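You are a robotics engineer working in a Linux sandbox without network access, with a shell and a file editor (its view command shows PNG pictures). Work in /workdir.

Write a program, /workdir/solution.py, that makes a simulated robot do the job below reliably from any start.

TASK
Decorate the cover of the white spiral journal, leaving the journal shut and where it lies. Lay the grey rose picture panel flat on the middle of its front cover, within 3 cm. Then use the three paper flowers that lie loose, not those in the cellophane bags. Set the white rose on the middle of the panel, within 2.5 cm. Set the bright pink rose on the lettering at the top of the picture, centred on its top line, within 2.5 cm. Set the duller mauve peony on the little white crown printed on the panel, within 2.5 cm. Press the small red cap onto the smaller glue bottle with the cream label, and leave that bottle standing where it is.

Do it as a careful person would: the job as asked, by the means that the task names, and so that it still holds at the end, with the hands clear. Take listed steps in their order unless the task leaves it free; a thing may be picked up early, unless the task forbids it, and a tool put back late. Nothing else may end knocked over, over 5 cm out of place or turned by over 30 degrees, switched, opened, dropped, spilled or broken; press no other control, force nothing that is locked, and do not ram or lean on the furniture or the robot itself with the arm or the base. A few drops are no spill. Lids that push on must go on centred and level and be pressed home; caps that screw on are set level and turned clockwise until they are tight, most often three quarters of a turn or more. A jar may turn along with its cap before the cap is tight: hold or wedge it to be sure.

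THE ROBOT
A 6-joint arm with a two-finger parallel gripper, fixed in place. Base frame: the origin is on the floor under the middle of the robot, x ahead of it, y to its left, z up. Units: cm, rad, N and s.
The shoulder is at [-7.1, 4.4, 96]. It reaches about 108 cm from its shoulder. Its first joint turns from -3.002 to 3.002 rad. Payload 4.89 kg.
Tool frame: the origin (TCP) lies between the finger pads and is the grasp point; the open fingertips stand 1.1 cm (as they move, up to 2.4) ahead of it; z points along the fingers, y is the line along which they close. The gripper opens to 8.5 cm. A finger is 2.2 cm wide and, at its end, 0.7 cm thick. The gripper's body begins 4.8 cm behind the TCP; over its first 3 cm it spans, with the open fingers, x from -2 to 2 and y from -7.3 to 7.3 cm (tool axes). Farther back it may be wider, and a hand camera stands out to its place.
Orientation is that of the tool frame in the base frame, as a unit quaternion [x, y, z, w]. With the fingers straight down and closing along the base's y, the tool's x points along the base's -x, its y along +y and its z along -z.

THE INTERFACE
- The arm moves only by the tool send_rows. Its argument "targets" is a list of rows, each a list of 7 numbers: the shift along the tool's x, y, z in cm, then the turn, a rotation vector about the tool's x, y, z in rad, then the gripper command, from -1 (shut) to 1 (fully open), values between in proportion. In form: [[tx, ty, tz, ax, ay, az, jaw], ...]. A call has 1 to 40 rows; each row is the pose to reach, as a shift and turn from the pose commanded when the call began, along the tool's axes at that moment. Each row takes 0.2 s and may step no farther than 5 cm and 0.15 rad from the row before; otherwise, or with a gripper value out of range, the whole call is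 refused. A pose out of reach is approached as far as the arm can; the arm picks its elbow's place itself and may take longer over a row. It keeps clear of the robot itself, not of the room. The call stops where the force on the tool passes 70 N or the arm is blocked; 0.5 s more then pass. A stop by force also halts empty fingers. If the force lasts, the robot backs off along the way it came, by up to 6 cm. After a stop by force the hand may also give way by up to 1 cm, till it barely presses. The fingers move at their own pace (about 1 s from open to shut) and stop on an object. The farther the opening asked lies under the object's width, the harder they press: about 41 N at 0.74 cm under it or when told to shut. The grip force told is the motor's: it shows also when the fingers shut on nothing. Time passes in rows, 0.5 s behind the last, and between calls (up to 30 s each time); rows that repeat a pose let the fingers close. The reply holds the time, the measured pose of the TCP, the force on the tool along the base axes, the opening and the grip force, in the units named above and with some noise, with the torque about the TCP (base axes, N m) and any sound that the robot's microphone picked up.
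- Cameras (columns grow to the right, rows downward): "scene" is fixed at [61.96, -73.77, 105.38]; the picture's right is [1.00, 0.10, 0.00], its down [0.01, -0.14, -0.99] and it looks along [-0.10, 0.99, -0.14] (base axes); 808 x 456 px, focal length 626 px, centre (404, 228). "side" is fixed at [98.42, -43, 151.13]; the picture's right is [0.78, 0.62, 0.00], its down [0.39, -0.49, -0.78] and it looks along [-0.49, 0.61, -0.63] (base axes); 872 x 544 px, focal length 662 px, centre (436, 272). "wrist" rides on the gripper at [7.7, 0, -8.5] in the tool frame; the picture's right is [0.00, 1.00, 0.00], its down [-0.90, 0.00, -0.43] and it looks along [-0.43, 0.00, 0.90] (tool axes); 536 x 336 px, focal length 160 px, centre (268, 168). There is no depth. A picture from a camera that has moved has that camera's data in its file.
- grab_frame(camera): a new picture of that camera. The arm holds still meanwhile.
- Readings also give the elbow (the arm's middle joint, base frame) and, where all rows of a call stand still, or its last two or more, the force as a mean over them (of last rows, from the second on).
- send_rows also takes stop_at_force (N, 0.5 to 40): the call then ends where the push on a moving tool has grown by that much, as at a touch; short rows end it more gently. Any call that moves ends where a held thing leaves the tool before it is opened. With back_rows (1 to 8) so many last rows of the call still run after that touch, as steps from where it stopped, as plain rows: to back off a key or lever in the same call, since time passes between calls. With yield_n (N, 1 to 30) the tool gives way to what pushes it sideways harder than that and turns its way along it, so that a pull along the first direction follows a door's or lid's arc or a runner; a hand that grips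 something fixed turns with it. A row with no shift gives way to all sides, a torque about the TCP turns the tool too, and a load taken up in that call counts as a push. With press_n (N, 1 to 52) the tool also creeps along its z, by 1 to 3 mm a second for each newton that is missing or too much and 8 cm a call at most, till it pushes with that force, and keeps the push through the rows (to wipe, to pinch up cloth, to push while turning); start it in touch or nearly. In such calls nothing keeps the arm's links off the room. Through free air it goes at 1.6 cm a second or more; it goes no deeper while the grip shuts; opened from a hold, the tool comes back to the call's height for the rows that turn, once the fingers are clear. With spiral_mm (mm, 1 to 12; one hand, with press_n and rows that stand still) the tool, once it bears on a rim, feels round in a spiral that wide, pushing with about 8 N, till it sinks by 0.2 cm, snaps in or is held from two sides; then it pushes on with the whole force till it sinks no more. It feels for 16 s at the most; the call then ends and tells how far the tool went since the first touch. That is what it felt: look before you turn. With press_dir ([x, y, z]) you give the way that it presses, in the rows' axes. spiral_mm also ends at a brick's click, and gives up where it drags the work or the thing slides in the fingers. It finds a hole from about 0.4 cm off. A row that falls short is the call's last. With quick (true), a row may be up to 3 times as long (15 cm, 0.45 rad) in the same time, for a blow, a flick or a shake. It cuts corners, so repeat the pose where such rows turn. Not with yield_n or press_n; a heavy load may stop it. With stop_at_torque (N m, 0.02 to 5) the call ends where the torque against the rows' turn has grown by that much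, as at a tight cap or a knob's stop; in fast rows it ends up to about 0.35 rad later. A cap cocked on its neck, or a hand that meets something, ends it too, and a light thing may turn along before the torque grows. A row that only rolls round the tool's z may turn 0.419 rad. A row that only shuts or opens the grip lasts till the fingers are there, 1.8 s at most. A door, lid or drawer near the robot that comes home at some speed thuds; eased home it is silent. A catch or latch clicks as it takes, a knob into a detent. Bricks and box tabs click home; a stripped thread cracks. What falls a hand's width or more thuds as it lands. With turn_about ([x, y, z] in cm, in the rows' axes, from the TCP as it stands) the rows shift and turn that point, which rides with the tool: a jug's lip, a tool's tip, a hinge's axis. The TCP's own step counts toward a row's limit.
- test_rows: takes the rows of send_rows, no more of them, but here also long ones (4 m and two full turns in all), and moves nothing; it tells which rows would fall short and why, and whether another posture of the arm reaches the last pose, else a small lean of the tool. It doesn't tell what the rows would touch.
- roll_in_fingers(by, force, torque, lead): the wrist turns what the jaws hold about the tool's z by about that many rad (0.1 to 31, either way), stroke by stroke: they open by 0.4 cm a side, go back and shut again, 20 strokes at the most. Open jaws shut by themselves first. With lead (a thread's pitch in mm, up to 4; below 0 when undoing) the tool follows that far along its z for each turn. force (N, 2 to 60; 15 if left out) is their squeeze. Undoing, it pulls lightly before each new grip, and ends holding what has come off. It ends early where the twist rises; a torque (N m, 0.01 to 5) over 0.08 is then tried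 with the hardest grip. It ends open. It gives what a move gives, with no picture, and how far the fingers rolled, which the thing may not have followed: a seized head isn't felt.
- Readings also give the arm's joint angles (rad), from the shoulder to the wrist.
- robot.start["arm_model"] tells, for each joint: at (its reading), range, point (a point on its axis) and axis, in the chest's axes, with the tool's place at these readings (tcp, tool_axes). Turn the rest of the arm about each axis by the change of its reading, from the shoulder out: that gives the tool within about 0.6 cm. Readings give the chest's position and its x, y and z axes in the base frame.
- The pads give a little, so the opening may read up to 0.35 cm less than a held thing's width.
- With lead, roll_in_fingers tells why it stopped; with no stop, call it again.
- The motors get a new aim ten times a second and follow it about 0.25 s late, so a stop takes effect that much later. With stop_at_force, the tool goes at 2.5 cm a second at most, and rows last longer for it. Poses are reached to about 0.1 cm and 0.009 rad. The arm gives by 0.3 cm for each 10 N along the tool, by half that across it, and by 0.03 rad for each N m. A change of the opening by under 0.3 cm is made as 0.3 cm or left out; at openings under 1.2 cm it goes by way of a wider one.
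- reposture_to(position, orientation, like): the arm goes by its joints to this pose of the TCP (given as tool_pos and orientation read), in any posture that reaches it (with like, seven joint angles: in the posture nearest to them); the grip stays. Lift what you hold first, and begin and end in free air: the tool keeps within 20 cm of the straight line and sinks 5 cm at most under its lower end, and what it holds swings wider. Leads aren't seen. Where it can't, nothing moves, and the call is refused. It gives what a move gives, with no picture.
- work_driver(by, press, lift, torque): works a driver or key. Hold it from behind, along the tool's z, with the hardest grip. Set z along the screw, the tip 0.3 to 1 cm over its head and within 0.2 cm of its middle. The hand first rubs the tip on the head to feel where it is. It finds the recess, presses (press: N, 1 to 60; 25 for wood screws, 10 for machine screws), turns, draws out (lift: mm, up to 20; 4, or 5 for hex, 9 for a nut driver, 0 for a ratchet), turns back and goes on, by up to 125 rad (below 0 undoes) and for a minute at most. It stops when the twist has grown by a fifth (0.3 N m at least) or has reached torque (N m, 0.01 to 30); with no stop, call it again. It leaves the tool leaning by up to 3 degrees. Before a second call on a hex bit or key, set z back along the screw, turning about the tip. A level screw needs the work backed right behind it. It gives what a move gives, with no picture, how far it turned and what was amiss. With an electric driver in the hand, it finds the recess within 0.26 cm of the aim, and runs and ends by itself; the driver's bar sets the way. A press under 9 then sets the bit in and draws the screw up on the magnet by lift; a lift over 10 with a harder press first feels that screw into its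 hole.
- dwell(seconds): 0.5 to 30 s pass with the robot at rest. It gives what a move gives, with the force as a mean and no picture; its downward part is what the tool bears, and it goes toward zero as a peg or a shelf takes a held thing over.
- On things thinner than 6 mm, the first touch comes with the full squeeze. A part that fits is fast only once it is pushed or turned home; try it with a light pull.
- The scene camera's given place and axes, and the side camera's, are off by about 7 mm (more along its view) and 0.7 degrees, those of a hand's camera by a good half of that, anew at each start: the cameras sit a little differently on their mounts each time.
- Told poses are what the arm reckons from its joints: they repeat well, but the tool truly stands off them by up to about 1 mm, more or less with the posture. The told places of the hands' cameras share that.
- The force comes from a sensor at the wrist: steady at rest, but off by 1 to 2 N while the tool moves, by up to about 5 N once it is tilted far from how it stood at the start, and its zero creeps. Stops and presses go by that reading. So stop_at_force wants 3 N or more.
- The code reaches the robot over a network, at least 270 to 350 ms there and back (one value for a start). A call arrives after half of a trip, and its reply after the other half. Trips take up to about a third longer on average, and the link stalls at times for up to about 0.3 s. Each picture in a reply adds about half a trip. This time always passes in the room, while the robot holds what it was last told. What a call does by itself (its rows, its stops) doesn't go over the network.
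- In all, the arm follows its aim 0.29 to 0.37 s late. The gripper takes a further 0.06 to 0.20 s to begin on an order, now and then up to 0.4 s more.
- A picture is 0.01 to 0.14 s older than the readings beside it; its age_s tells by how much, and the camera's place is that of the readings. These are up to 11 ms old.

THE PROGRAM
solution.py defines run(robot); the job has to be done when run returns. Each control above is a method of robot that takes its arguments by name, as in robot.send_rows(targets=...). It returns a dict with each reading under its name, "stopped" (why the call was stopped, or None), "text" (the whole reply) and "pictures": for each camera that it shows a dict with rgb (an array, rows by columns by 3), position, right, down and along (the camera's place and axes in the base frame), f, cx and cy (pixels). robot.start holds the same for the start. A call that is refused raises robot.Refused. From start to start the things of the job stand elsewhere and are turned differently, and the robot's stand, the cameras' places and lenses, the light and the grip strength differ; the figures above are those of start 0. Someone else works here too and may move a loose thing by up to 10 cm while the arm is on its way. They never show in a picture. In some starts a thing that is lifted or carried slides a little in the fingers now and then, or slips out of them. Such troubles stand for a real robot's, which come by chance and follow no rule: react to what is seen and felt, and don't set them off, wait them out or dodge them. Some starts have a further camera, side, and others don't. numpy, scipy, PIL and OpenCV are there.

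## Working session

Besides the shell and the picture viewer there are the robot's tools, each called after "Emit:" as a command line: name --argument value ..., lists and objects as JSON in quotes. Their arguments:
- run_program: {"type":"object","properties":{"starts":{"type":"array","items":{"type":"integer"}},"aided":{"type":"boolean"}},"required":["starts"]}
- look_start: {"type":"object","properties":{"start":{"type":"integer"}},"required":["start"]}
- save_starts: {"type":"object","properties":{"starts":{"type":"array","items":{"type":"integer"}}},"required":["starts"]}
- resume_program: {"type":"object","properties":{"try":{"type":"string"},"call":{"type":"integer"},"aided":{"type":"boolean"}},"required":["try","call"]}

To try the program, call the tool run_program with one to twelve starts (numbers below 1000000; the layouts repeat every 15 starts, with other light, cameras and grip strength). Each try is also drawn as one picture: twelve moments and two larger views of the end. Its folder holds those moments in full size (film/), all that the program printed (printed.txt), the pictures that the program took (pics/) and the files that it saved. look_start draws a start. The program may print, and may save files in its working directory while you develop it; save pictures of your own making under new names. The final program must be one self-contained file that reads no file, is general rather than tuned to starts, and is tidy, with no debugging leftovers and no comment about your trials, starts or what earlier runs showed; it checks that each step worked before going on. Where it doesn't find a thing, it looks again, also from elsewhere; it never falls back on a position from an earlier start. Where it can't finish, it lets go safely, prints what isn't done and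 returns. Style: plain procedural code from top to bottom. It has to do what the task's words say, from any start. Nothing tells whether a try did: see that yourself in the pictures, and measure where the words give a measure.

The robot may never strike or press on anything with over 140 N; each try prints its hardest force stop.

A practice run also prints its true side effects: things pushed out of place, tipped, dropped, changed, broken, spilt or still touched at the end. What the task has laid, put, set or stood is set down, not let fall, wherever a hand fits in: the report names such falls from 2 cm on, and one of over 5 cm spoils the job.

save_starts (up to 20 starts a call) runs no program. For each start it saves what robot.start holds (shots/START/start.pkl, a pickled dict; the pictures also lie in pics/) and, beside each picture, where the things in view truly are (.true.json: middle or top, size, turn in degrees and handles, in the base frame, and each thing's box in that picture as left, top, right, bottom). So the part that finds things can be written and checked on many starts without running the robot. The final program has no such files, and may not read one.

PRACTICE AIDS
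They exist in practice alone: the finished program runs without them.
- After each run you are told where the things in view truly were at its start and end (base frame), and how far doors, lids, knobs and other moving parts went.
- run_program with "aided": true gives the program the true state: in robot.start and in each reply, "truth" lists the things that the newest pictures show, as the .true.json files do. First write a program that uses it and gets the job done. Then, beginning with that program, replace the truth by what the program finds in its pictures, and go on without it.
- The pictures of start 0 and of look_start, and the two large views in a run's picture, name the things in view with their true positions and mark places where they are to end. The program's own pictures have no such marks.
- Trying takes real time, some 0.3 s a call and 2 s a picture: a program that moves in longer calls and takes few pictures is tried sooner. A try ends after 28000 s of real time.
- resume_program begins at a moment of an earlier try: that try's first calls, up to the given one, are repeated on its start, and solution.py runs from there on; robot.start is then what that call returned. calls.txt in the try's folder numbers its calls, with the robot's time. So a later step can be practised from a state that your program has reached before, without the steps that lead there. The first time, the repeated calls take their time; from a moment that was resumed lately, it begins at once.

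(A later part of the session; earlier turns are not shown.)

```bash
cd /workdir/dev; cat parts/3_camera.py parts/4_find.py
```

```text
# ---------------------------------------------------------------- camera

def look():
    """A new wrist picture, with the camera's place as the robot tells it and a mask of the fingers."""
    picture = S['robot'].grab_frame(camera='wrist')['pictures']['wrist']
    rgb = np.ascontiguousarray(picture['rgb'], np.uint8)
    axes = Rotation.from_matrix(np.transpose([picture[k] for k in ('right', 'down', 'along')])).as_matrix()
    rows, columns = np.indices(rgb.shape[:2])
    down, aside = (rows - picture['cy']) / picture['f'], abs(columns - picture['cx']) / picture['f']
    gap = S['width'] / 25 - 0.06
    free = (down < 0.07) | ((aside < gap) & (down < 0.55)) | (aside > gap + 0.12 + 1.5 * down)
    return mounted(dict(rgb=rgb, free=np.uint8(free), f=picture['f'], centre=np.array([picture['cx'], picture['cy']]),
                        told_eye=np.array(picture['position'], float), told_axes=axes))


def mounted(view):
    """Correct the camera's place by the measured error of its mount."""
    view['eye'] = view['told_eye'] + view['told_axes'] @ S['mount'][:3]
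    view['axes'] = view['told_axes'] @ Rotation.from_rotvec(S['mount'][3:]).as_matrix()
    return view


def between_fingers(view):
    """The view with its lower part let in, for things that the dark fingers can't be taken for."""
    return dict(view, free=np.ones_like(view['free']))


def sample(view, points, image=None):
    """The picture's values at an array of points in space, and which of them are in sight."""
    d = (points - view['eye']) @ view['axes']
    uv = view['centre'] - 0.5 + view['f'] * d[..., :2] / np.maximum(d[..., 2:], 1e-3)
    uv = np.float32(np.clip(uv, -9999, 9999))
    return (cv2.remap(view['rgb'] if image is None else image, uv, None, cv2.INTER_LINEAR),
            cv2.remap(view['free'], uv, None, cv2.INTER_NEAREST) > 0)


def plane(middle, half, z, res, yaw=0.0):
    """A level grid of points; sampled, it gives the picture as seen from straight above."""
    gx, gy = (np.arange(-round(h / res), round(h / res) + 1) * res for h in np.broadcast_to(half, 2))
    xy = np.asarray(middle)[:2] + turned(np.stack(np.meshgrid(gx, gy, indexing='ij'), -1), yaw)
    return np.dstack([xy, np.full(xy.shape[:2], z)])


def blurred(image, sigma):
    return cv2.GaussianBlur(np.float32(image), (0, 0), sigma)


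def paleness(rgb):
    """High on white, grey and pink things; low on wood, orange card and the black mat."""
    red, blue = np.float32(rgb[..., 0]), np.float32(rgb[..., 2])
    return np.maximum(blue - 0.6 * np.maximum(red - 1.3 * blue, 0), 0)


def rough_table_height(views):
    """The height at which the views, laid on a level plane, agree best."""
    def agreement(z):
        shots = [sample(v, plane([60, 25], 35, z, 0.5)) for v in views]
        pairs = [(a[sa & sb], b[sa & sb]) for i, (a, sa) in enumerate(shots) for b, sb in shots[:i]]
        return np.corrcoef(*(np.concatenate(side).ravel() for side in zip(*pairs)))[0, 1]
    return max(np.arange(55.0, 90.0), key=agreement)


def table_features(view):
    """Spots on the table top: their places, rays in the camera's axes and descriptors."""
    grid = plane(view['eye'], 33, S['table'], 0.12)
    image, seen = sample(view, grid)
    grey = np.uint8(np.sqrt(image.mean(2) * 255))[::-1, ::-1]
    mask = cv2.erode(np.uint8(seen), np.ones((13, 13)))[::-1, ::-1]
    sift = cv2.SIFT_create(2500, contrastThreshold=0.015, enable_precise_upscale=True)
    spots, descriptors = sift.detectAndCompute(np.ascontiguousarray(grey), np.ascontiguousarray(mask))
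    points = grid[-1, -1] - 0.12 * np.array([(s.pt[1], s.pt[0], 0) for s in spots])
    return points, (points - view['eye']) @ view['axes'], descriptors


def pair_features(views):
    """Spots seen in two views, as rows of both view numbers and both rays."""
    features = [table_features(v) for v in views]
    pairs = []
    for i, (points_i, rays_i, looks_i) in enumerate(features):
        for j, (points_j, rays_j, looks_j) in enumerate(features[:i]):
            near = np.uint8(np.linalg.norm(points_i[:, None] - points_j, axis=2) < 4)
            for best in cv2.BFMatcher().knnMatch(looks_i, looks_j, k=2, mask=near):
                if len(best) == 2 and best[0].distance < min(220, 0.7 * best[1].distance):
                    pairs.append((i, j, *rays_i[best[0].queryIdx], *rays_j[best[0].trainIdx]))
    if len(pairs) < 40:
        raise Trouble('the table shows too little to calibrate the camera')
    return np.array(pairs)


def calibrate(felt_height=None):
    """Find the mount error and table height for which paired rays meet on the table."""
    eyes, axes = (np.array([v[key] for v in S['survey']]) for key in ('told_eye', 'told_axes'))
    pairs = S['pairs']

    def hits(x, which, rays):
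        eye = eyes[which] + axes[which] @ x[:3]
        rays = np.einsum('nij,nj->ni', axes[which], Rotation.from_rotvec(x[3:6]).apply(rays))
        return eye[:, :2] + rays[:, :2] * ((x[6] - eye[:, 2]) / rays[:, 2])[:, None]

    def gaps(x):
        x = x if felt_height is None else np.append(x[:6], felt_height + 0.05)
        return (hits(x, pairs[:, 0].astype(int), pairs[:, 2:5]) - hits(x, pairs[:, 1].astype(int), pairs[:, 5:])).ravel()

    x = np.append(S['mount'], S['table'])
    for scale in (0.5, 0.15, 0.07):
        x = optimize.least_squares(gaps, x, loss='cauchy', f_scale=scale, x_scale=[1, 1, 1, .02, .02, .02, 1]).x
    S['mount'], S['table'] = x[:6], x[6] - 0.05 if felt_height is None else felt_height
    dev('cal', len(pairs), np.round(x[:3], 2), np.round(np.degrees(x[3:6]), 2), round(S['table'], 2), round(np.median(abs(gaps(x))), 3))  # DEV
    for view in S['survey']:
        mounted(view)


# ---------------------------------------------------------------- finding flat things

def panel_drawing(x, y):
    """The panel's colours at x cm up and y cm left of its middle."""
    def box(x0, x1, y0, y1):
        return (x >= x0) & (x <= x1) & (y >= y0) & (y <= y1)

    def discs(*circles):
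        return np.any([np.hypot(x - cx, y - cy) < r for cx, cy, r in circles], 0)

    colours = np.full(x.shape + (3,), 90, np.float32)
    colours[x > -6.1] = 205
    colours[box(-5.5, 6.2, -4.8, 4.75)] = 90
    colours[box(-5.3, 6.05, -4.6, 4.55)] = 205
    colours[box(-4.9, 5.6, -4.15, 4.15)] = (185, 155, 155)
    colours[box(-4.3, 5.0, -3.5, 3.5)] = (104, 102, 116)
    colours[box(3.1, 4.9, -2.8, 2.7)] = (145, 142, 152)
    colours[box(-3.4, -2.8, -3.1, -1.8)] = 180
    colours[discs((1.4, -2.3, 0.75), (-1.3, -1.0, 0.65), (0.4, 2.6, 0.6), (1.9, 1.9, 0.5))] = (130, 145, 100)
    colours[discs((0.5, 0.15, 1.85), (-0.8, -2.4, 0.95), (2.1, -0.8, 0.45), (-0.4, 2.25, 0.4))] = (225, 182, 175)
    return colours


def cover_drawing(x, y):
    return np.float32((abs(x) < 10) & (abs(y) < 7.5))[..., None]


def correlation(image, seen, template, share):
    """Normalised correlation, over places where at least this share of the template is in sight."""
    def slide(a, b):
        return cv2.matchTemplate(np.float32(a), np.float32(b), cv2.TM_CCORR)
    ones = np.ones(template.shape[:2])
    image = (image - image[seen].mean(0)) * seen[..., None]
    template = template - template.mean((0, 1))
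    n = np.maximum(slide(seen, ones), 1)
    ii, tt, it = slide((image ** 2).sum(2), ones), slide(seen, (template ** 2).sum(2)), slide(image, template)
    for k in range(image.shape[2]):
        i, t = slide(image[..., k], ones), slide(seen, template[..., k])
        ii, tt, it = ii - i * i / n, tt - t * t / n, it - i * t / n
    return (n > share * ones.size) * it / np.sqrt(np.maximum(ii, 25 * n) * np.maximum(tt, 1e-3 * n))


def match_drawing(view, image, drawing, half, z, middle, reach, yaws, share):
    """Score, middle and yaw of the best fit of a drawing that lies at height z."""
    def template(res):
        fine = plane([0, 0], np.round(np.divide(half, res)) * res, 0, res / 4)
        return np.atleast_3d(blurred(drawing(fine[..., 0], fine[..., 1]), 1.0 / res))[::4, ::4]

    def shot(grid, res):
        values, seen = sample(view, grid, image)
        return np.atleast_3d(blurred(values, 0.2 / res)), seen

    coarse, fine, best = template(0.35), template(0.15), (0.0, middle[0], middle[1], 0.0)
    for yaw in yaws:
        grid = plane(middle, np.add(half, reach), z, 0.35, yaw)
        values, seen = shot(grid, 0.35)
        if seen.any():
            score = correlation(values, seen, coarse, share)
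            i, j = np.unravel_index(score.argmax(), score.shape)
            best = max(best, (score[i, j], *grid[i + coarse.shape[0] // 2, j + coarse.shape[1] // 2, :2], yaw))
    if best[0] < 0.3:
        return 0.0, np.array(best[1:3]), best[3]

    def misfit(q):
        values, seen = shot(plane(q, half, z, 0.15, q[2] / 6), 0.15)
        return -correlation(values, seen, fine, share - 0.03)[0, 0] if seen.any() else 0.0

    start = np.array([best[1], best[2], 6 * best[3]])
    fit = optimize.minimize(misfit, start, method='Nelder-Mead', options=dict(
        initial_simplex=start + 0.3 * np.eye(4, 3), xatol=0.02, fatol=1e-3))
    return -fit.fun, fit.x[:2], wrapped(fit.x[2] / 6)


def find_panel(views, z, near=None, reach=28, share=0.9, yaws=np.radians(np.arange(-180, 180, 10))):
    """The panel's middle and the direction of its top, or None."""
    fits = [match_drawing(v, v['rgb'], panel_drawing, (6.4, 5.0), z, v['eye'] if near is None else near, reach,
                          yaws, share) for v in views]
    score, xy, yaw = max(fits, key=lambda fit: fit[0])
    dev(' panel %.2f' % score, xy.round(2), round(np.degrees(yaw), 1))  # DEV
    return dict(xy=xy, yaw=yaw, z=z) if score > 0.66 else None


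def find_cover(views):
    """The middle of the white cover and the direction of its long side, or None."""
    z = S['table'] + COVER_HEIGHT
    fits = [match_drawing(v, np.clip(paleness(v['rgb']), 50, 140), cover_drawing, (12.6, 10.1), z, v['eye'], 28,
                          np.radians(np.arange(-90, 90, 7.5)), 0.99) for v in views]
    score, xy, yaw = max(fits, key=lambda fit: fit[0])
    dev(' cover', [round(float(f[0]), 2) for f in fits], xy.round(2), round(np.degrees(yaw), 1))  # DEV
    return dict(xy=xy, yaw=wrapped(2 * yaw) / 2, z=z) if score > 0.7 else None


def find_table_edge(views, near):
    """The x of the table's front edge: a long step in colour at the same place in several views."""
    grid = plane([near[0] - 22, near[1] - 12], (22, 28), S['table'], 0.1)
    steps = []
    for view in views:
        image, seen = sample(view, grid)
        image = blurred(np.log(image[..., 2] + 15.0), 1.2)
        seen = cv2.erode(np.uint8(seen), np.ones((9, 9))) & (grid[..., 0] < view['eye'][0] + 1)
        both = (seen[4:] & seen[:-4]) > 0
        step = np.where(both, abs(image[4:] - image[:-4]), np.nan)
        steps.append([np.nanpercentile(row, 40) if ok.mean() > 0.6 else np.nan for row, ok in zip(step, both)])
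    steps = -np.sort(-np.nan_to_num(steps), axis=0)
    dev(' edge %.2f %.2f' % (grid[2:-2, 0, 0][steps[1].argmax()], steps[1].max()), np.sort(steps[1])[[-8, -12]].round(2))  # DEV
    return grid[2:-2, 0, 0][steps[1].argmax()] if steps[1].max() > 0.1 else None


# ---------------------------------------------------------------- finding flowers

def fit_circle(points):
    x = np.linalg.lstsq(np.c_[2 * points, np.ones(len(points))], (points ** 2).sum(1), rcond=None)[0]
    return x[:2], np.sqrt(max(x[2] + x[:2] @ x[:2], 0))


def head_outline(view, centre):
    """The circle that fits the rim of the pale patch at this place, or None."""
    res, rays, radii = 0.1, unit(np.arange(32) * np.pi / 16).T, np.arange(0.6, 2.5, 0.05)
    grid = plane(centre, 4, S['table'] + 0.9, res)
    image, seen = sample(view, grid)
    pale = blurred(paleness(image), 2.2)

    def on_rings(values, rings=(0.3, 0.6, 0.9)):
        xy = centre + rays[:, None] * np.asarray(rings)[:, None] - grid[0, 0, :2]
        return ndimage.map_coordinates(np.float32(values), np.moveaxis(xy / res, -1, 0), order=1, mode='nearest')

    for tolerance in (0.45, 0.3, 0.3, 0.25):
        inner, outer = np.median(on_rings(pale)), np.percentile(on_rings(pale, [2.3]), 35)
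        outside = on_rings(pale, radii) < (inner + outer) / 2
        rim = radii[np.argmax(outside & np.roll(outside, -6, 1), 1)]
        good = outside[:, -10:].any(1) & (rim > 0.9) & (rim < 2.2)
        points = centre + rays * rim[:, None]
        for _ in range(2):
            if good.sum() < 9:
                return None
            centre, radius = fit_circle(points[good])
            good = abs(np.linalg.norm(points - centre, axis=1) - radius) < tolerance
    if not 1.25 < radius < 2.05 or inner < 1.3 * outer + 12:
        return None
    red, green, blue = (on_rings(image[..., k]).mean() + 1 for k in range(3))
    ground = cv2.erode(blurred(paleness(image), 1), np.ones((5, 5)))
    return dict(xy=centre, radius=radius, roundness=good.mean() * on_rings(seen, [2.0]).min(),
                tint=(red + blue) / (2 * green), pale=blue > max(70, 0.95 * green),
                veil=np.median(on_rings(ground, [radius + 0.6])) / blue)


def flower_heads(view, reach=26):
    """Pale discs of a flower's size with bare ground round them; bagged flowers have a pale veil instead."""
    grid = plane(view['eye'], reach, S['table'] + 0.9, 0.2)
    image, seen = sample(view, grid)
    pale = np.log(paleness(image) + 30)
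    blobs = blurred(pale, 3) - blurred(pale, 8)
    peaks = (blobs == cv2.dilate(blobs, np.ones((5, 5)))) & (blobs > 0.08) & seen
    heads = []
    for head in filter(None, (head_outline(view, seed) for seed in grid[peaks][:, :2])):
        misfits = {name: ((head['tint'] - f['tint']) / 0.035) ** 2 + ((head['radius'] - f['radius']) / 0.1) ** 2
                   for name, f in FLOWERS.items()}
        if head['roundness'] > 0.6 and head['pale'] and head['veil'] < 0.52 and min(misfits.values()) < 16:
            heads.append(dict(head, name=min(misfits, key=misfits.get), quality=head['roundness'] - head['veil']))
    return heads


def head_near(view, xy):
    """Whether a close view still shows a flower at this place."""
    head = head_outline(between_fingers(view), xy)
    dev('   head', head and ((head['xy'] - xy).round(2), *(round(float(head[k]), 2) for k in ('radius', 'roundness', 'tint'))))  # DEV
    return head is not None and head['roundness'] > 0.3 and distance(head['xy'], xy) < 0.9


def on_cover(xy, margin=0.0):
    cover = S['cover']
    return bool(np.all(abs(turned(xy - cover['xy'], -cover['yaw'])) < np.add((10, 7.5), margin)))


def lies_loose(xy):
    """Whether a flower seen here is on the table, and not the cover's print or the bottle from above."""
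    return xy[0] > S['edge'] and not on_cover(xy) and (S['bottle'] is None or distance(xy, S['bottle']) > 6)


def find_flower(views, name):
    """Where most views show this flower lying loose on the table, or None."""
    sightings = [[h for h in flower_heads(v) if h['name'] == name and lies_loose(h['xy'])] for v in views]
    groups = []
    for head in sum(sightings, []):
        near = [[h for h in heads if distance(h['xy'], head['xy']) < 1] for heads in sightings]
        groups.append([heads[0] for heads in near if heads])
    best = max(groups, key=lambda group: sum(h['quality'] for h in group), default=[])
    dev(' ', name, [(h['xy'].round(1).tolist(), round(float(h['quality']), 2)) for h in best], 'of', len(groups))  # DEV
    return np.median([h['xy'] for h in best], 0) if len(best) > 1 else None


def find_change(before, after, expected):
    """The middle of a flower-sized spot that differs between two like views of the cover, or None."""
    grid = plane(S['cover']['xy'], (11, 8.5), S['cover']['z'] + 0.8, 0.1, S['cover']['yaw'])
    (old, seen), (new, _) = sample(before, grid), sample(after, grid)
    old, new = np.log(blurred(old, 2) + 20), np.log(blurred(new, 2) + 20)
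    brightest = np.log(255)
    gain = np.median((new - old)[seen & (np.maximum(old, new).max(2) < brightest)], 0)
    old, new = (np.minimum(image, brightest - np.maximum(gain, 0)) for image in (old, new - gain))
    slack = np.ones((3, 3))
    change = np.maximum(new - cv2.dilate(old, slack), 0) + np.maximum(cv2.erode(old, slack) - new, 0)
    change = np.clip(np.linalg.norm(change, axis=2) - 0.03, 0, 0.12) * seen / 0.12
    change = ndimage.gaussian_filter(change, 11, mode='constant')
    spots = grid[(change == cv2.dilate(change, np.ones((25, 25)))) & (change > 0.22)][:, :2]
    dev(' change %.2f' % change.max(), spots.round(1).tolist(), 'far %.2f' % np.where(np.linalg.norm(grid[..., :2] - expected, axis=2) > 4, change, 0).max())  # DEV
    return min(spots, key=lambda spot: distance(spot, expected), default=None)


# ---------------------------------------------------------------- finding the cap and the bottle

def red_spots(view, z):
    """Rays to the small red spots in a view; their size is judged as if they stood at height z."""
    red, green, blue = np.moveaxis(blurred(view['rgb'], 0.7), 2, 0)
    redness = (red - 2 * green + blue) / (red + green + blue + 30)
    labels, _ = ndimage.label(redness > 0.17)
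    spots = []
    for k, box in enumerate(ndimage.find_objects(labels), 1):
        v, u = np.add(np.nonzero(labels[box] == k), [[box[0].start], [box[1].start]])
        rays = np.c_[(np.c_[u, v] + 0.5 - view['centre']) / view['f'], np.ones(len(u))] @ view['axes'].T
        if len(u) < 5 or redness[v, u].max() < 0.28 or not view['free'][v, u].all() or rays[:, 2].max() > -0.2:
            continue
        points = rays * ((z - view['eye'][2]) / rays[:, 2])[:, None]
        middle = np.average(points, 0, redness[v, u] - 0.15)
        sight = middle / np.linalg.norm(middle)
        spread = np.cov((points - np.outer(points @ sight, sight)).T)
        width, length = 4 * np.sqrt(abs(np.linalg.eigvalsh(spread)[1:]))
        if 0.7 < width < 1.9 and length < 4.2:
            spots.append(dict(eye=view['eye'], sight=sight, p=view['eye'] + middle, length=length))
    return spots


def crossing(eyes, sights):
    """The point nearest to some lines, and by how much they miss it."""
    across = [np.eye(len(s)) - np.outer(s, s) for s in sights]
    p = np.linalg.lstsq(np.vstack(across), np.concatenate([a @ e for a, e in zip(across, eyes)]), rcond=None)[0]
    return p, max(np.linalg.norm(a @ (p - e)) for a, e in zip(across, eyes))


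def find_cap(views, z):
    """The middle of the small red thing that most views show near height z, or None."""
    spots = [s for v in views for s in red_spots(v, z)]
    groups = [[t for t in spots if distance(s['p'], t['p']) < 1.5] for s in spots]
    groups = [g for g in groups if len(g) > 1 and g[0]['p'][0] > S['edge']]
    dev('  cap', [(s['p'][:2].round(1).tolist(), round(float(s['length']), 1)) for s in spots][:8])  # DEV
    if not groups:
        return None
    best = max(groups, key=len)
    return crossing([s['eye'] for s in best], [s['sight'] for s in best])[0]


def bottle_likeness(view, grid):
    """How well a pale outline of the small bottle's width and height stands on each point of the grid."""
    pale = blurred(np.sqrt(paleness(view['rgb']) / 255 + 0.05), 0.8)
    away = (grid - view['eye']) * [1, 1, 0]
    away /= np.linalg.norm(away, axis=2, keepdims=True) + 1e-6
    left = np.cross(UP, away)
    seen = np.ones(grid.shape[:2], bool)

    def at(height, behind=0.0, beside=0.0):
        values, in_sight = sample(view, grid + height * UP + behind * away + beside * left, pale)
        seen[~in_sight] = False
        return values

    steps = [at(h, 0, 1.1 * side) - at(h, 0, 2.4 * side) for h in (3, 4.5, 6) for side in (-1, 1)]
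    steps += [at(8.5) - at(8.5, 1.2, 2.1), at(8.5) - at(8.5, 1.2, -2.1), at(8.5) - at(NOZZLE_HEIGHT, 2.4),
              at(1.5) - at(0, -2.6)]
    return (np.mean(steps, 0) + np.min(steps, 0)) / 2 * seen, seen


def find_bottle(views, middle=(60, 15), reach=(45, 60), res=0.4, least=0.12):
    """Where the small bottle stands, to within a centimetre, or None."""
    grid = plane(middle, reach, S['table'], res)
    likeness, seen = np.sum([bottle_likeness(v, grid) for v in views], 0)
    score = likeness / (seen + 0.7) * (grid[..., 0] > S['edge'])
    i, j = np.unravel_index(score.argmax(), score.shape)
    dev('  bottle %.2f' % score[i, j], grid[i, j, :2].round(1), seen[i, j], 'next %.2f' % np.where(np.linalg.norm(grid - grid[i, j], axis=2) > 4, score, 0).max())  # DEV
    return grid[i, j, :2] if score[i, j] > least else None


def bottle_bearing(view, near):
    """The direction from the camera in which the bottle's outline is its own mirror image."""
    edges = np.sqrt(ndimage.gaussian_gradient_magnitude(np.sqrt(paleness(view['rgb']) + 10), 0.8))
    span = distance(view['eye'], near)

    def symmetry(angle):
        middle = view['eye'][:2] + (span - 0.8) * unit(angle)
        strip = sample(view, plane(middle, (3.0, 2.2), S['table'] + 8.5, 0.08, angle), edges)[0]
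        return np.corrcoef(strip.ravel(), strip[:, ::-1].ravel())[0, 1]

    angles = direction(view['eye'], near) + np.arange(-1.0, 1.0, 0.02) / span
    return max(angles, key=symmetry)
```

```bash
cd /workdir/dev; cat parts/5_steps.py parts/9_dev.py
```

```text
# ---------------------------------------------------------------- searching

def survey(shift=(0, 0, 0)):
    """Pictures of the whole table."""
    views = []
    rise(100)
    for *p, heading, tilt in SURVEY:
        fly(np.add(p, shift, dtype=float), np.radians(heading), np.radians(tilt))
        views.append(look())
    return views


def views_round(xy):
    """Two pictures, turned against each other, of the table round a place."""
    views = []
    for turn in (-0.8, 0.8):
        p = at_height(xy, S['table'] + 25)
        p[:2] -= max(distance(p, ARM_AXIS) - 88, 0) * unit(outward(p))
        travel(p, outward(p) + turn)
        views.append(look())
    return views


def search(what, find, near=None):
    """Look for a thing: in the survey or round its last place, then anew over the whole table."""
    found = find(S['survey'] if near is None else views_round(near))
    for shift in ((0, 0, 0), (4, -6, -3)):
        if found is None:
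            found = find(survey(shift))
    if found is None:
        raise Trouble('%s is nowhere to be seen' % what)
    return found


def study_table():
    """Calibrate the camera and find the things that stay where they are."""
    grip(FULL_OPEN)
    S['survey'] = survey()
    S['table'] = rough_table_height(S['survey'])
    S['pairs'] = pair_features(S['survey'])
    calibrate()
    S['cover'] = search('the white journal', find_cover)
    S['cover'] = find_cover([view_cover()]) or S['cover']
    S['edge'] = search("the table's edge", lambda views: find_table_edge(views, (50, 50)))
    S['bottle'] = find_bottle(S['survey'])


def view_cover():
    """A picture from straight above the journal, always from the same place."""
    cover = S['cover']
    heading = cover['yaw'] - np.copysign(1.7, wrapped(outward(cover['xy']) - cover['yaw']))
    p = at_height(cover['xy'] + 5.5 * unit(heading), cover['z'] + 16)
    grip(FULL_OPEN)
    travel(p, heading)
    move(p, hand_at(p, heading), within=0.1)
    return look()


# ---------------------------------------------------------------- the panel

def slide_panel(panel, goal, goal_yaw):
    """Press two fingertips on the panel and draw it toward a pose. Tells where it should be now."""
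    turn, on_table = np.clip(wrapped(goal_yaw - panel['yaw']), -1.4, 1.4), not on_cover(panel['xy'])
    spot = panel['xy'] + [3 * on_table, 0]
    if abs(turn) > 0.6:
        goal = spot = np.array([max(panel['xy'][0], S['edge'] + 4), panel['xy'][1]])
    heading = (outward(spot) if distance(spot, ARM_AXIS) > 85 else 0) - turn / 2
    R = hand_at(at_height(np.maximum(spot, goal), panel['z']), heading)
    touch = at_height(spot - 2.3 * R[:2, 2], panel['z'] + finger_drop(R, 4))
    grip(4)
    travel(touch + 7 * UP, heading)
    move(touch + 1.2 * UP, R)
    now = find_panel([look()], panel['z'], panel['xy'], 2, 0.35)
    if now is None or distance(now['xy'], panel['xy']) > 1:
        return panel['xy']
    if not touch_down(2.5):
        raise Trouble('the fingers did not meet the panel')
    dev(' touch', S['p'], 'expected', touch.round(2))  # DEV
    if not S['height_felt']:
        S['height_felt'] = True
        calibrate(S['p'][2] - finger_drop(R, 4) - PANEL_THICKNESS)
        S['cover']['z'] = S['table'] + COVER_HEIGHT
    stroke(S['p'], press_n=4)
    end = goal + turned(S['p'][:2] - panel['xy'], turn)
    stroke(at_height(end, S['p'][2]), about('z', turn) @ S['R'], 0.6, 0.06, press_n=4, press_dir=(-S['R'][2]).tolist())
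    move(S['p'] + 3 * UP)
    return goal


def panel_from_above(near):
    """Look at the panel on the table from close by; search if it isn't there."""
    z = S['table'] + PANEL_THICKNESS
    travel(at_height(near + [6, 0], z + 19), 0)
    return find_panel([look()], z, near, 12) or search('the panel', lambda views: find_panel(views, z), near)


def bring_panel_to_edge(near):
    """Slide the panel until its lower end juts out over the table's edge."""
    for _ in range(9):
        panel = panel_from_above(near)
        goal = np.array([S['edge'] + PANEL_HALF_LENGTH - OVERHANG, np.clip(panel['xy'][1], *PINCH_LANE)])
        miss = abs(goal - panel['xy'])
        if miss[0] < 0.6 and miss[1] < 1.5 and abs(panel['yaw']) < 0.1:
            return panel
        near = slide_panel(panel, goal, 0)
    raise Trouble("the panel would not come to the table's edge")


def carry_panel(panel):
    """Pinch the jutting end, carry the panel to the cover and let it slide off the lower finger."""
    cover, R, slope = S['cover'], level_hand(PINCH_HEADING), np.radians(25)
    middle = at_height(panel['xy'], S['table'] + 0.15)
    pinch = np.array([S['edge'] - 1.3, middle[1], middle[2]]) - 2.4 * R[:, 2]
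    retreat = -7 * R[:, 2]
    grip(3)
    change_posture(level=True)
    move(pinch + retreat + 20 * UP, R)
    move(pinch + retreat, R)
    move(pinch, R, step=2, within=0.15)
    grip(0)
    take('panel', 3, retreat)
    move(pinch + UP, R, step=1)
    tilt = about('z', wrapped(cover['yaw'] - panel['yaw'])) @ about('y', slope)
    goal, high = cover_goal() + 0.7 * unit(cover['yaw']), cover['z'] + 5.5
    for xy, z, step in ((middle + [3, 0, 0], S['table'] + 6, 2), ((goal[0] - 18, middle[1] - 2), high, 3), (goal, high, 3),
                        (goal, cover['z'] + 0.2 + PANEL_HALF_LENGTH * np.sin(slope), 1)):
        move(at_height(xy, z) - tilt @ (middle - pinch), tilt @ R, step, 0.08, 0.3)
        check_hold()
    for opening in range(1, 8):
        release(opening)
    touch_down(3)
    move(S['p'] + 0.3 * UP)
    move(S['p'] - 6 * at_height(unit(cover['yaw']), 0), step=0.5)
    change_posture(level=False)


def cover_goal():
    """The middle of the cover's face, which lies a little away from the spiral."""
    return S['cover']['xy'] + turned([0, -0.5], S['cover']['yaw'])


def panel_on_cover():
    S['cover_view'] = view_cover()
    return find_panel([S['cover_view']], S['cover']['z'] + PANEL_THICKNESS, S['cover']['xy'], 9, 0.6)


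def lay_panel():
    """Lay the panel on the middle of the cover."""
    panel = panel_on_cover() if 'panel' in S['taken'] else None
    if panel is None:
        z = S['table'] + PANEL_THICKNESS
        near = search('the panel', lambda views: find_panel(views, z), S['last_seen'].get('panel'))['xy']
        S['last_seen']['panel'] = near
        carry_panel(bring_panel_to_edge(near))
        panel = panel_on_cover()
    for _ in range(5):
        if panel is None:
            raise Trouble('the panel is not on the cover')
        if distance(panel['xy'], cover_goal()) < 1.5 and abs(wrapped(panel['yaw'] - S['cover']['yaw'])) < 0.2:
            S['panel'] = panel
            return
        slide_panel(panel, cover_goal(), S['cover']['yaw'])
        panel = panel_on_cover()
    raise Trouble('the panel lies off the middle of the cover')


# ---------------------------------------------------------------- the flowers

def clutter_in_view(view, grid):
    """How much each point of the grid stands out from the bare ground round the flower in its middle."""
    pale, middle = blurred(paleness(sample(view, grid)[0]), 1), len(grid) // 2
    solid = cv2.morphologyEx(pale, cv2.MORPH_OPEN, np.ones((7, 7)))
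    bare = np.percentile(solid, 25) + 20
    head = np.median(pale[middle - 7:middle + 8, middle - 7:middle + 8])
    return np.clip((solid - bare) / max(0.6 * head - bare, 10), 0, 1)


def free_heading(xy, radius, clutter_at):
    """The heading at which the open fingers come down clear of the flower's neighbours."""
    clutter = blurred(clutter_at(plane(xy, 5, S['table'] + 0.7, 0.1)), 2)
    tips = plane([0, radius + 1.2], (1.4, 0.8), 0, 0.2)[..., :2].reshape(-1, 2)

    def cost(turn):
        cells = np.round(turned(np.vstack([tips, -tips]), outward(xy) + turn) / 0.1).astype(int) + 50
        return clutter[cells[:, 0], cells[:, 1]].mean() + 0.03 * abs(turn)

    return outward(xy) + min(np.radians(np.arange(-90, 91, 3)), key=cost)


def grip_flower(name, xy, floor, heading, still_there):
    """Lower the fingers round a flower and close them until the petals just push back."""
    radius = FLOWERS[name]['radius']
    R = hand_at(at_height(xy, floor + 7), heading)
    p = at_height(xy - 1.8 * R[:2, 2], floor + 0.2 + finger_drop(R, 1.6 * radius))
    move(p + 8 * UP, R)
    for height in (2.2, 0):
        move(p + height * UP, R, step=2, within=0.15)
        if not still_there():
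            raise Trouble('the %s is not between the fingers' % name)
    dev(' grasp', name, S['p'], round(np.degrees(heading)), S['reply']['contact_force'], truth(name))  # DEV
    for width in np.arange(2 * radius - 0.15, 1.1 * radius, -0.32):
        grip(width)
        if squeeze() > 1.2:
            break
    take(name, 2 * radius + 0.8, 3 * UP)
    S['held'].update(foot=S['R'].T @ (at_height(xy, floor) - S['p']), upright=S['R'][2], heading=heading)


def pick_from_table(name):
    radius, floor = FLOWERS[name]['radius'], S['table'] + MAT_HEIGHT
    xy = S['last_seen'][name] = search('the ' + name, lambda views: find_flower(views, name), S['last_seen'].get(name))
    grip(2 * radius + 1.5)
    travel(at_height(xy + 4 * unit(outward(xy)), floor + 15), outward(xy))
    view = look()
    if not head_near(view, xy):
        raise Trouble('the %s is no longer where it was seen' % name)
    heading = free_heading(xy, radius, lambda grid: clutter_in_view(view, grid))
    grip_flower(name, xy, floor, heading, lambda: head_near(look(), xy))


def pick_from_cover(name, xy):
    """Take up a flower that came to lie on the wrong spot."""
    radius, floor = FLOWERS[name]['radius'], S['panel']['z']

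    def neighbours(grid):
        near = [np.linalg.norm(grid[..., :2] - other, axis=2) < 1.9 for other in S['placed']]
        return np.any([np.zeros(grid.shape[:2]), *near], 0)

    heading = free_heading(xy, radius, neighbours)
    grip(2 * radius + 1.9)
    travel(at_height(xy, floor + 11), heading)
    grip_flower(name, xy, floor, heading, lambda: True)


def set_flower(name, goal):
    """Carry the flower low over the table and open the fingers just above the panel."""
    held, top = S['held'], S['panel']['z']
    play = 0.5 if distance(goal, ARM_AXIS) < 90 else 0
    heading = outward(goal) + np.clip(wrapped(held['heading'] - outward(goal)), -play, play)
    R = hand_at(at_height(goal, top + 5), heading)
    lean = np.linalg.norm((R @ held['upright'])[:2])
    p = at_height(goal, top + 0.35 + FLOWERS[name]['radius'] * lean) - R @ held['foot']
    p[2] = max(p[2], top + 0.3 + finger_drop(R, S['width']))
    for target, turn, step in ((at_height(S['p'], top + 5.2), S['R'], 2), (p + 2.4 * UP, R, 3), (p, R, 1)):
        move(target, turn, step, within=0.2)
        look()  # DEV
        check_hold()
    release(held['opening'])
    move(S['p'] + 3 * UP, step=1.5)


def place_flower(name):
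    """Set one flower on its place on the panel."""
    goal = S['panel']['xy'] + turned(FLOWERS[name]['place'], S['panel']['yaw'])
    spot = None
    for _ in range(3):
        if name in S['taken']:
            view = view_cover()
            spot = find_change(S['cover_view'], view, goal)
            dev(' goal', goal.round(2), truth(name))  # DEV
            if spot is not None and distance(spot, goal) < 1.5:
                S['cover_view'] = view
                S['placed'].append(spot)
                return
        if spot is None:
            pick_from_table(name)
        else:
            pick_from_cover(name, spot)
        set_flower(name, goal)
    raise Trouble('the %s has not been seen on its place' % name)


# ---------------------------------------------------------------- the cap

def two_views(xy, height, heading):
    """Two pictures from above a place, the second one at this heading."""
    views = []
    for turn in (np.copysign(1.4, wrapped(outward(xy) - heading)), 0):
        travel(at_height(xy, S['table'] + height), heading + turn)
        views.append(look())
    return views


def pick_cap(bottle):
    """Take the standing cap by its top, with the camera on the side away from the bottle."""
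    z = S['table'] + 0.9
    xy = search('the red cap', lambda views: find_cap(views, z), S['last_seen'].get('cap'))[:2]
    S['last_seen']['cap'] = xy
    heading = direction(xy, bottle) if distance(xy, bottle) < 16 else outward(xy)
    heading = outward(xy) + np.clip(wrapped(heading - outward(xy)), -2.5, 2.5)
    grip(4)
    cap = find_cap(two_views(xy, 15.5, heading), z)
    dev(' cap at', cap, truth('cap'))  # DEV
    if cap is None or distance(cap, xy) > 2:
        raise Trouble('the cap is no longer where it was seen')
    for height in (3.5, 0):
        move(at_height(cap, S['table'] + CAP_HEIGHT + height), hand(heading), step=2, within=0.08)
        spots = red_spots(between_fingers(look()), z)
        dev('   spots', [(s['p'].round(2).tolist(), round(float(s['length']), 2)) for s in spots])  # DEV
        if not any(distance(s['p'], cap) < 0.7 for s in spots):
            raise Trouble('the cap is not between the fingers')
    grip(1.7)
    grip(0)
    take('cap', 4, 4 * UP)
    look()  # DEV


def measure_bottle(xy):
    """The bottle's axis, from three pictures taken round it."""
    for _ in range(3):
        views = []
        for turn in (-1.3, 1.3, 0):
            fly(at_height(xy, S['table'] + NOZZLE_HEIGHT + 7.5), outward(xy) + turn, step=3)
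            views.append(between_fingers(look()))
        near = find_bottle(views, xy, 14, 0.2)
        if near is None:
            break
        if distance(near, xy) < 1.5:
            near, miss = crossing([v['eye'][:2] for v in views], [unit(bottle_bearing(v, near)) for v in views])
            dev(' bottle axis', near.round(2), round(miss, 3), truth('bottle'))  # DEV
            if miss < 0.15:
                return near
        xy = S['last_seen']['bottle'] = near
    raise Trouble('the bottle is no longer where it was seen')


def lower_cap(axis):
    """Lower the cap over the nozzle; tell whether it went on."""
    move(at_height(axis, S['table'] + NOZZLE_HEIGHT + CAP_HEIGHT + 1.5), hand(outward(axis)), step=2, within=0.06)
    check_hold()
    if find_bottle([between_fingers(look())], axis, 0.8, 0.1, 0.06) is None:
        return False
    touched = touch_down(S['p'][2] - S['table'] - CAPPED_HEIGHT + 1, 4)
    dev(' cap touch', S['p'], S['reply']['contact_force'], 'snap' in S['reply']['text'], truth('cap'))  # DEV
    return touched and S['p'][2] < S['table'] + CAPPED_HEIGHT + 1.3


def press_until_snap(forces):
    for force in forces:
        reply = stroke(S['p'], press_n=force)
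        dev(' cap press', S['p'], reply['contact_force'], reply['gripper_width'], 'snap' in reply['text'])  # DEV
        if 'snap' in reply['text']:
            return True
    return False


def push_cap_on(bottle):
    """Put the held cap on the nozzle and press it home, if need be with the shut fingertips."""
    for _ in range(3):
        rise(S['table'] + NOZZLE_HEIGHT + 7.5, step=3)
        check_hold()
        bottle = S['last_seen']['bottle'] = measure_bottle(bottle)
        if lower_cap(bottle):
            break
    else:
        raise Trouble('the cap would not go over the nozzle')
    snapped = 'snap' in S['reply']['text']
    snapped |= press_until_snap([10] if snapped else [10, 18])
    release(3)
    move(S['p'] + 4 * UP, step=2)
    if not snapped:
        grip(0)
        touch_down(3, 4)
        press_until_snap([20, 32, 45])
        move(S['p'] + 2 * UP)
    return bottle


def cap_sits_on(bottle):
    z = S['table'] + CAPPED_HEIGHT - 1.8
    grip(FULL_OPEN)
    cap = find_cap(two_views(bottle, CAPPED_HEIGHT + 11, outward(bottle)), z)
    dev(' capped', cap, truth('cap'), truth('bottle'))  # DEV
    return cap is not None and distance(cap, bottle) < 1 and abs(cap[2] - z) < 1.2


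def cap_bottle():
    """Press the red cap onto the small bottle."""
    bottle = S['last_seen']['bottle'] = search('the small glue bottle', find_bottle, S['last_seen'].get('bottle'))
    if 'cap' in S['taken'] and cap_sits_on(bottle):
        return
    pick_cap(bottle)
    if not cap_sits_on(push_cap_on(bottle)):
        raise Trouble('the cap is not on the bottle')


# ---------------------------------------------------------------- the job

def let_go():
    """Put back what is still in the fingers and bring the hand into free air."""
    held, S['held'] = S['held'], None
    if held and holding():
        rise(S['table'] + (NOZZLE_HEIGHT + 7.5 if held['name'] == 'cap' else 9))
        move(at_height(held['p'], S['p'][2]), held['R'], step=3)
        move(held['p'] + 0.1 * UP, held['R'], step=1)
        S['last_seen'][held['name']] = held['p'][:2]
    if held:
        grip(held['opening'])
        move(S['p'] + held['retreat'], step=2)
    change_posture(level=False)


def attempt(step, *arguments):
    """Try a step a few times; tell whether it worked."""
    for _ in range(5):
        try:
            let_go()
            step(*arguments)
            return True
        except (Trouble, S['robot'].Refused) as trouble:
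            print('Trouble: %s' % trouble)
            dev('TROUBLE', trouble)  # DEV
    return False


def withdraw():
    rise(S['table'] + 25)


def run(robot):
    S.clear()
    S.update(robot=robot, width=FULL_OPEN, level=False, held=None, mount=np.zeros(6), height_felt=False,
             last_seen={}, taken=set(), placed=[])
    note(robot.start)
    done = {}
    if attempt(study_table):
        done['panel'] = attempt(lay_panel)
        for name in FLOWERS:
            done[name] = done['panel'] and attempt(place_flower, name)
        done['cap'] = attempt(cap_bottle)
        attempt(withdraw)
    missing = [name for name in ('panel', *FLOWERS, 'cap') if not done.get(name)]
    print('Not done: ' + ', '.join(missing) if missing else 'All done.')


def dev(*a):  # DEV
    with open('dev.txt', 'a') as f: print('%5.0f' % S['reply']['t'], *a, file=f)  # DEV


def truth(name):  # DEV
    if 'truth' not in S['robot'].start: return ''  # DEV
    key = {'panel': 'rose picture', 'white rose': 'full-blown white', 'pink rose': 'full-blown pink', 'mauve peony': 'paper peony', 'cap': 'red nozzle', 'bottle': 'paper glue'}[name]  # DEV
    for t in S['robot'].grab_frame(camera='wrist')['truth']:  # DEV
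        if t['name'].startswith(key): return 'TRUE %s yaw %s tilt %s foot %s' % (t['centre'], t['yaw'], t['tilt'], t['foot_top_z'][0])  # DEV
```

```bash
cd /workdir/dev; cat t7.py; echo ------; cat t6.py; echo ------; cat ds.py; echo -----; cat exp.sh; cat exp_base.py; ls ../runs | tail -30
```

```text
from t6 import *
from scipy import ndimage
def cmap(before,after,T):
    grid = s.plane(T['cover'], (11, 8.5), 77.8, 0.1)
    (old, seen), (new, _) = s.sample(before, grid), s.sample(after, grid)
    old, new = np.log(np.float32(old) + 20), np.log(np.float32(new) + 20)
    top = np.log(272)
    gain = np.median((new - old)[seen & (np.maximum(old, new).max(2) < top-0.08)], 0)
    old, new = (s.blurred(np.minimum(image, top - np.maximum(gain, 0)),2.5) for image in (old, new - gain))
    def f(im): return np.dstack([im.mean(2)/0.2,(im[...,0]-im[...,1])/0.07,(im[...,2]-im[...,1])/0.09])
    old,new=f(old),f(new); slack=np.ones((3,3))
    ch = np.maximum(new - cv2.dilate(old, slack), 0) + np.maximum(cv2.erode(old, slack) - new, 0)
    ch=np.clip(np.linalg.norm(ch,axis=2)-0.15,0,0.6)/0.6*seen
    return grid,ch,ndimage.gaussian_filter(ch,11,mode='constant')
items=[]
for run in RUNS:
    T=setup(run); cv=cover_views(run)[1:]; V=[view(run,n) for n in cv]; out=[]
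    for a,b in zip(V,V[1:]):
        g,ch,m=cmap(a,b,T); i,j=np.unravel_index(m.argmax(),m.shape); items.append(ch*255)
        out.append('%.2f@%s/%.2f'%(m.max(),(g[i,j,:2]-T['cover']).round(1),np.where(np.linalg.norm(g-g[i,j],axis=2)>4,m,0).max()))
    print(run[4:],' '.join(out))
tops(items,'../view/a.png',13,0.7)
------
from ds import *
def cover_views(run):
    T=setup(run); seq=[]
    for n in numbers(run):
        p=json.load(open(f'/workdir/runs/{run}/pics/{n:03d}_wrist.json'))['position']
        if s.distance(p,T['cover']+[0,2])<2.5 and 100<p[2]<104 and (not seq or n>seq[-1]+1): seq.append(n)
    return seq
RUNS=['018_start22','018_start18','018_start21','018_start23','018_start24','017_start20','017_start17','017_start19']
if __name__=='__main__':
    ims=[]
    for run in RUNS:
        T=setup(run); v=view(run,cover_views(run)[1]); p=s.find_panel([v],77.1,T['cover'],9,0.6)
        ims.append(s.sample(v,s.plane(p['xy'],(7.5,6),77.1,0.025,p['yaw']))[0])
    m=np.mean(ims,0); g=s.plane((0,0),(7.5,6),0,0.025); d=s.panel_drawing(g[...,0],g[...,1])
    for im in (m,d):
        im[20::40,::4]=(0,255,255); im[::4,::40]=(0,255,255)
    tops([m,d],'../view/a.png',2,1.3)
    for x,y in ((0.5,0),(2.6,2.5),(-2,2.5),(4,0),(0,3.8),(0,4.5),(0,5.0),(-5.3,0),(-5.8,0),(-6.5,0),(6,0),(6.5,0),(1.7,-2),(-1.6,0.6),(-3.8,0)): print((x,y),m[int(300+x*40)-5:int(300+x*40)+5,int(240+y*40)-5:int(240+y*40)+5].mean((0,1)).round().astype(int),end=' ')
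------
"""offline data: views of a run with the run's own calibration"""
import sys,glob,json,re,pickle,os
sys.path.insert(0,'/workdir'); sys.path.insert(0,'/workdir/dev')
import numpy as np,cv2
from PIL import Image
from scipy.spatial.transform import Rotation
import solution as s
s.dev=lambda *a: None
def truth_of(start):
    T={}
    for f in glob.glob(f'/workdir/shots/{start%15}/pics/*.true.json'):
        for t in json.load(open(f))['things']: T[t['name']]=t
    g=lambda k:[t for n,t in T.items() if n.startswith(k)][0]
    out={}
    for name,k in {'panel':'rose picture','white rose':'full-blown white','pink rose':'full-blown pink','mauve peony':'paper peony','cap':'red nozzle','bottle':'paper glue'}.items():
        try: out[name]=np.array(g(k)['centre'][:2])
        except IndexError: out[name]=None
    out['mauve peony']=out['mauve peony']+[0,1.85]
    out['cover']=np.array(g('front of the white')['top'][:2])+[0,0.85]
    out['edge']=23.0 if out['cover'][0]<93 else 28.0
    return out
def mount_of(run):
    f=f'/workdir/dev/mounts/{run}.npy'
    if not os.path.exists(f):
        os.makedirs('/workdir/dev/mounts',exist_ok=True)
        s.S['survey']=[view(run,n,np.zeros(6)) for n in numbers(run)[:8]]; s.S['table']=75.0
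        s.S['pairs']=s.pair_features(s.S['survey']); s.calibrate(75.02); np.save(f,s.S['mount']); s.S['table']=75.0
    return np.load(f)
class Fake:
    def __init__(s,f): s.f=f
    def grab_frame(s,camera):
        c=json.load(open(s.f[:-4]+'.json')); c['rgb']=np.array(Image.open(s.f).convert('RGB')); return {'pictures':{'wrist':c}}
def view(run,n,mount=None,width=8.5):
    f=f'/workdir/runs/{run}/pics/{n:03d}_wrist.png'
    m=mount_of(run) if mount is None else mount; s.S['robot']=Fake(f); s.S['width']=width; s.S['mount']=m
    v=s.look(); v['n']=n; return v
def numbers(run): return sorted(int(os.path.basename(f).split('_')[0]) for f in glob.glob(f'/workdir/runs/{run}/pics/*_wrist.png'))[1:]
def setup(run):
    T=truth_of(int(run.split('start')[1]))
    s.S.update(table=75.0,edge=T['edge'],cover=dict(xy=T['cover'],yaw=0.0,z=77.0))
    return T
def survey(run): return [view(run,n) for n in numbers(run)[:8]]
def tops(items,out,cols=6,k=1):
    h=max(i.shape[0] for i in items); w=max(i.shape[1] for i in items)
    M=np.zeros((((len(items)-1)//cols+1)*h,cols*w,3),np.uint8)
    for j,i in enumerate(items):
        i=np.uint8(np.clip(i,0,255)); i=np.dstack([i]*3) if i.ndim==2 else i
        M[j//cols*h:j//cols*h+i.shape[0],j%cols*w:j%cols*w+i.shape[1]]=i[::-1,::-1]
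    Image.fromarray(cv2.resize(M,None,fx=k,fy=k)).save(out)
-----
#!/bin/sh
# build solution.py with the run() from stdin appended
cd /workdir && cat dev/parts/[1-9]_*.py > solution.py && cat dev/exp_base.py - >> solution.py


def init(robot):
    S.clear()
    S.update(robot=robot, width=FULL_OPEN, level=False, held=None, mount=np.zeros(6), height_felt=False,
             last_seen={}, taken=set(), placed=[])
    note(robot.start)


def true(key):
    for t in S['robot'].grab_frame(camera='wrist')['truth']:
        if t['name'].startswith(key): return t


def true_panel():
    t = true('rose picture')
    return dict(xy=np.array(t['centre'][:2]), yaw=wrapped(np.radians(t['yaw'] + 90)), z=t['centre'][2])

015_start12
015_start13
015_start14
015_start2
015_start3
015_start4
015_start5
015_start7
015_start8
015_start9
016_start16
017_start17
017_start18
017_start19
017_start20
018_start18
018_start19
018_start21
018_start22
018_start23
018_start24
019_start24
020_start24
021_start24
022_start24
023_start24
024_start19
025_start17
026_start24
027_start24
```

```bash
cd /workdir; cat runs/018_start19/dev.txt | cut -c1-220 | head -120
```

```text
   31 cal 1014 [ 0.18 -0.07  0.91] [0.38 0.03 0.2 ] 75.17 0.07
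   31  cover [0.42, 0.44, 0.51, 0.5, 0.57, 0.55, 0.62, 0.81] [95.87 22.13] 0.2
   48  cover [0.84] [96.08 22.13] -0.5
   48  edge 28.10 0.56 [0.1  0.05]
   48   bottle 0.38 [53.2 13.8] 4.0 next 0.20
   48  panel 0.93 [44.62 52.92] 0.1
   60  panel 0.92 [44.63 53.04] 0.0
   65  panel 0.88 [44.59 53.01] 0.5
   68  touch [47.61 53.04 77.34] expected [47.63 53.04 77.53]
   68 cal 1014 [ 0.19 -0.19  1.04] [0.32 0.05 0.13] 74.98 0.075
   78  panel 0.92 [32.09 52.94] 0.6
   83  panel 0.88 [32.11 52.94] 0.8
   85  touch [35.07 52.97 77.36] expected [35.09 52.94 77.34]
   91  panel 0.92 [30.99 52.92] 0.3
  109    hold panel [24.83 51.54 75.13] 0.12 19.8 TRUE [31.0, 53.0, 75.1] yaw -90.0 tilt 0 foot 75.0
  114    hold panel [28.42 51.61 83.61] 0.12 20.1 TRUE [34.1, 52.9, 81.0] yaw -91.0 tilt 25 foot 78.0
  117 STOP [58.86 50.45 84.57] 0.0 21.7 stopped in row 11: the held thing left the tool; the commanded pose is now the measured one
  118    LOST panel [58.87 50.44 84.57] 0.0 22.6 TRUE [62.0, 51.3, 75.2] yaw -81.0 tilt 1 foot 75.0
  118 TROUBLE the panel is not in the fingers
  138  panel 0.52 [93.72 20.81] 89.1
  148  panel 0.92 [61.87 51.23] 8.8
  153  panel 0.92 [61.9  51.29] 8.6
  158  panel 0.86 [61.86 51.27] 8.8
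  161  touch [64.95 51.28 77.52] expected [64.9  51.29 77.34]
  175  panel 0.41 [31.99 59.75] -93.7
  181  panel 0.91 [44.48 51.94] 100.3
  190  panel 0.86 [44.46 51.93] 100.4
  192  touch [44.47 51.92 77.44] expected [44.48 51.94 77.34]
  204  panel 0.91 [44.45 51.89] 97.5
  211  panel 0.83 [44.59 51.91] 99.7
  214  touch [44.48 51.88 77.42] expected [44.45 51.89 77.34]
  222  panel 0.92 [44.47 52.05] 93.6
  229  panel 0.86 [44.32 52.98] -86.4
  232  touch [44.46 52.02 77.39] expected [44.47 52.05 77.34]
  241  panel 0.92 [44.56 52.3 ] 88.7
  248  panel 0.87 [44.54 53.36] -91.4
  252  panel 0.91 [44.58 52.29] 88.9
  259  panel 0.86 [44.55 53.31] -91.1
  264  panel 0.92 [44.57 52.31] 88.9
  270  panel 0.87 [44.53 53.25] -91.1
  273  touch [44.52 52.3  77.4 ] expected [44.57 52.31 77.34]
  284  panel 0.92 [44.98 52.01] 75.6
  291  panel 0.89 [45.22 53.07] -104.4
  296  panel 0.92 [44.97 52.02] 75.6
  302  panel 0.89 [45.19 53.04] -104.5
  302 TROUBLE the panel would not come to the table's edge
  315  panel 0.52 [93.68 20.83] 88.9
  324  panel 0.92 [45.06 51.94] 75.7
  330  panel 0.92 [44.98 52.03] 75.7
  337  panel 0.89 [45.2  53.05] -104.1
  342  panel 0.92 [45.   52.04] 75.6
  348  panel 0.89 [45.17 53.06] -104.4
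  353  panel 0.92 [44.96 52.01] 75.6
  360  panel 0.89 [45.18 53.03] -104.1
  364  panel 0.92 [44.98 52.03] 75.7
  371  panel 0.89 [45.2  53.04] -104.4
  376  panel 0.92 [44.96 52.03] 75.6
  382  panel 0.89 [45.18 53.05] -104.3
  387  panel 0.92 [44.97 52.04] 75.5
  394  panel 0.89 [45.18 53.03] -104.2
  398  panel 0.92 [44.97 52.02] 75.6
  405  panel 0.89 [45.18 53.04] -104.4
  410  panel 0.92 [44.97 52.04] 75.6
  416  panel 0.89 [45.19 53.04] -104.4
  421  panel 0.91 [44.99 52.04] 75.6
  428  panel 0.89 [45.2  53.04] -104.4
  428 TROUBLE the panel would not come to the table's edge
  439  panel 0.52 [91.31 20.81] 89.9
  448  panel 0.92 [44.96 52.02] 75.6
  453  panel 0.92 [44.99 52.03] 75.7
  461  panel 0.89 [45.19 53.07] -104.4
  466  panel 0.92 [44.96 52.  ] 75.6
  472  panel 0.89 [45.19 53.03] -104.3
  477  panel 0.92 [44.95 52.02] 75.5
  483  panel 0.89 [45.17 53.03] -104.3
  488  panel 0.92 [44.97 52.01] 75.8
  495  panel 0.89 [45.17 53.01] -104.2
  499  panel 0.92 [44.98 52.03] 75.5
  506  panel 0.89 [45.19 53.02] -104.2
  510  panel 0.92 [44.97 52.01] 75.5
  517  panel 0.89 [45.19 53.06] -104.4
  522  panel 0.92 [44.96 52.02] 75.6
  528  panel 0.89 [45.2  53.04] -104.3
  533  panel 0.92 [44.97 52.03] 75.6
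  539  panel 0.89 [45.18 53.06] -104.4
  544  panel 0.92 [44.99 52.01] 75.7
  551  panel 0.89 [45.2  53.09] -104.3
  551 TROUBLE the panel would not come to the table's edge
  562  panel 0.51 [91.28 20.8 ] 89.7
  572  panel 0.92 [45.   51.95] 75.7
  577  panel 0.92 [44.97 52.02] 75.5
  585  panel 0.89 [45.15 53.01] -104.3
  589  panel 0.92 [44.99 52.03] 75.5
  596  panel 0.89 [45.18 53.04] -104.2
  601  panel 0.92 [44.98 52.05] 75.7
  607  panel 0.89 [45.18 53.03] -104.3
  612  panel 0.92 [44.97 52.03] 75.8
  619  panel 0.89 [45.17 53.07] -104.3
  623  panel 0.92 [44.99 52.01] 75.5
  630  panel 0.89 [45.18 53.03] -104.3
  634  panel 0.92 [44.98 52.01] 75.5
  641  panel 0.89 [45.18 53.05] -104.3
  646  panel 0.92 [44.98 52.03] 75.5
  653  panel 0.89 [45.17 53.01] -104.4
  656  touch [44.97 52.13 77.4 ] expected [44.98 52.03 77.34]
  667  panel 0.92 [45.14 52.07] 63.8
  674  panel 0.86 [45.12 52.07] 63.6
  676  touch [45.16 52.08 77.38] expected [45.14 52.07 77.34]
  686  panel 0.93 [44.97 52.24] 45.4
  693  panel 0.87 [44.97 52.23] 45.3
  696  touch [44.98 52.24 77.4 ] expected [44.97 52.24 77.34]
  701 TROUBLE the panel would not come to the table's edge
  701   bottle 0.38 [53.2 13.8] 4.0 next 0.22
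  701   cap [([48.9, -5.0], 1.7), ([49.1, -4.9], 1.8), ([49.1, -5.0], 2.2), ([49.2, -5.2], 3.0), ([104.3, 75.8], 1.7), ([104.3, 78.4], 1.6), ([48.9, -5.4], 3.1)]
  714   cap [([49.0, -5.2], 1.7), ([48.9, -5.0], 1.8)]
  714  cap at [49.01500287 -5.00883537 75.36043516] TRUE [49.0, -5.0, 76.4] yaw -90.0 tilt 0 foot 75.0
  717    spots [([48.9, -5.0, 75.88], 2.38)]
  719    spots [([48.91, -4.99, 75.88], 2.73), ([71.48, 18.07, 75.88], 1.28)]
  724    hold cap [49.03 -4.97 77.76] 1.05 26.5 TRUE [49.0, -5.0, 76.4] yaw -97.0 tilt 0 foot 75.0
  728    hold cap [49.08 -4.99 93.78] 0.95 27.1 TRUE [49.1, -5.0, 92.1] yaw -97.0 tilt 0 foot 90.7
```

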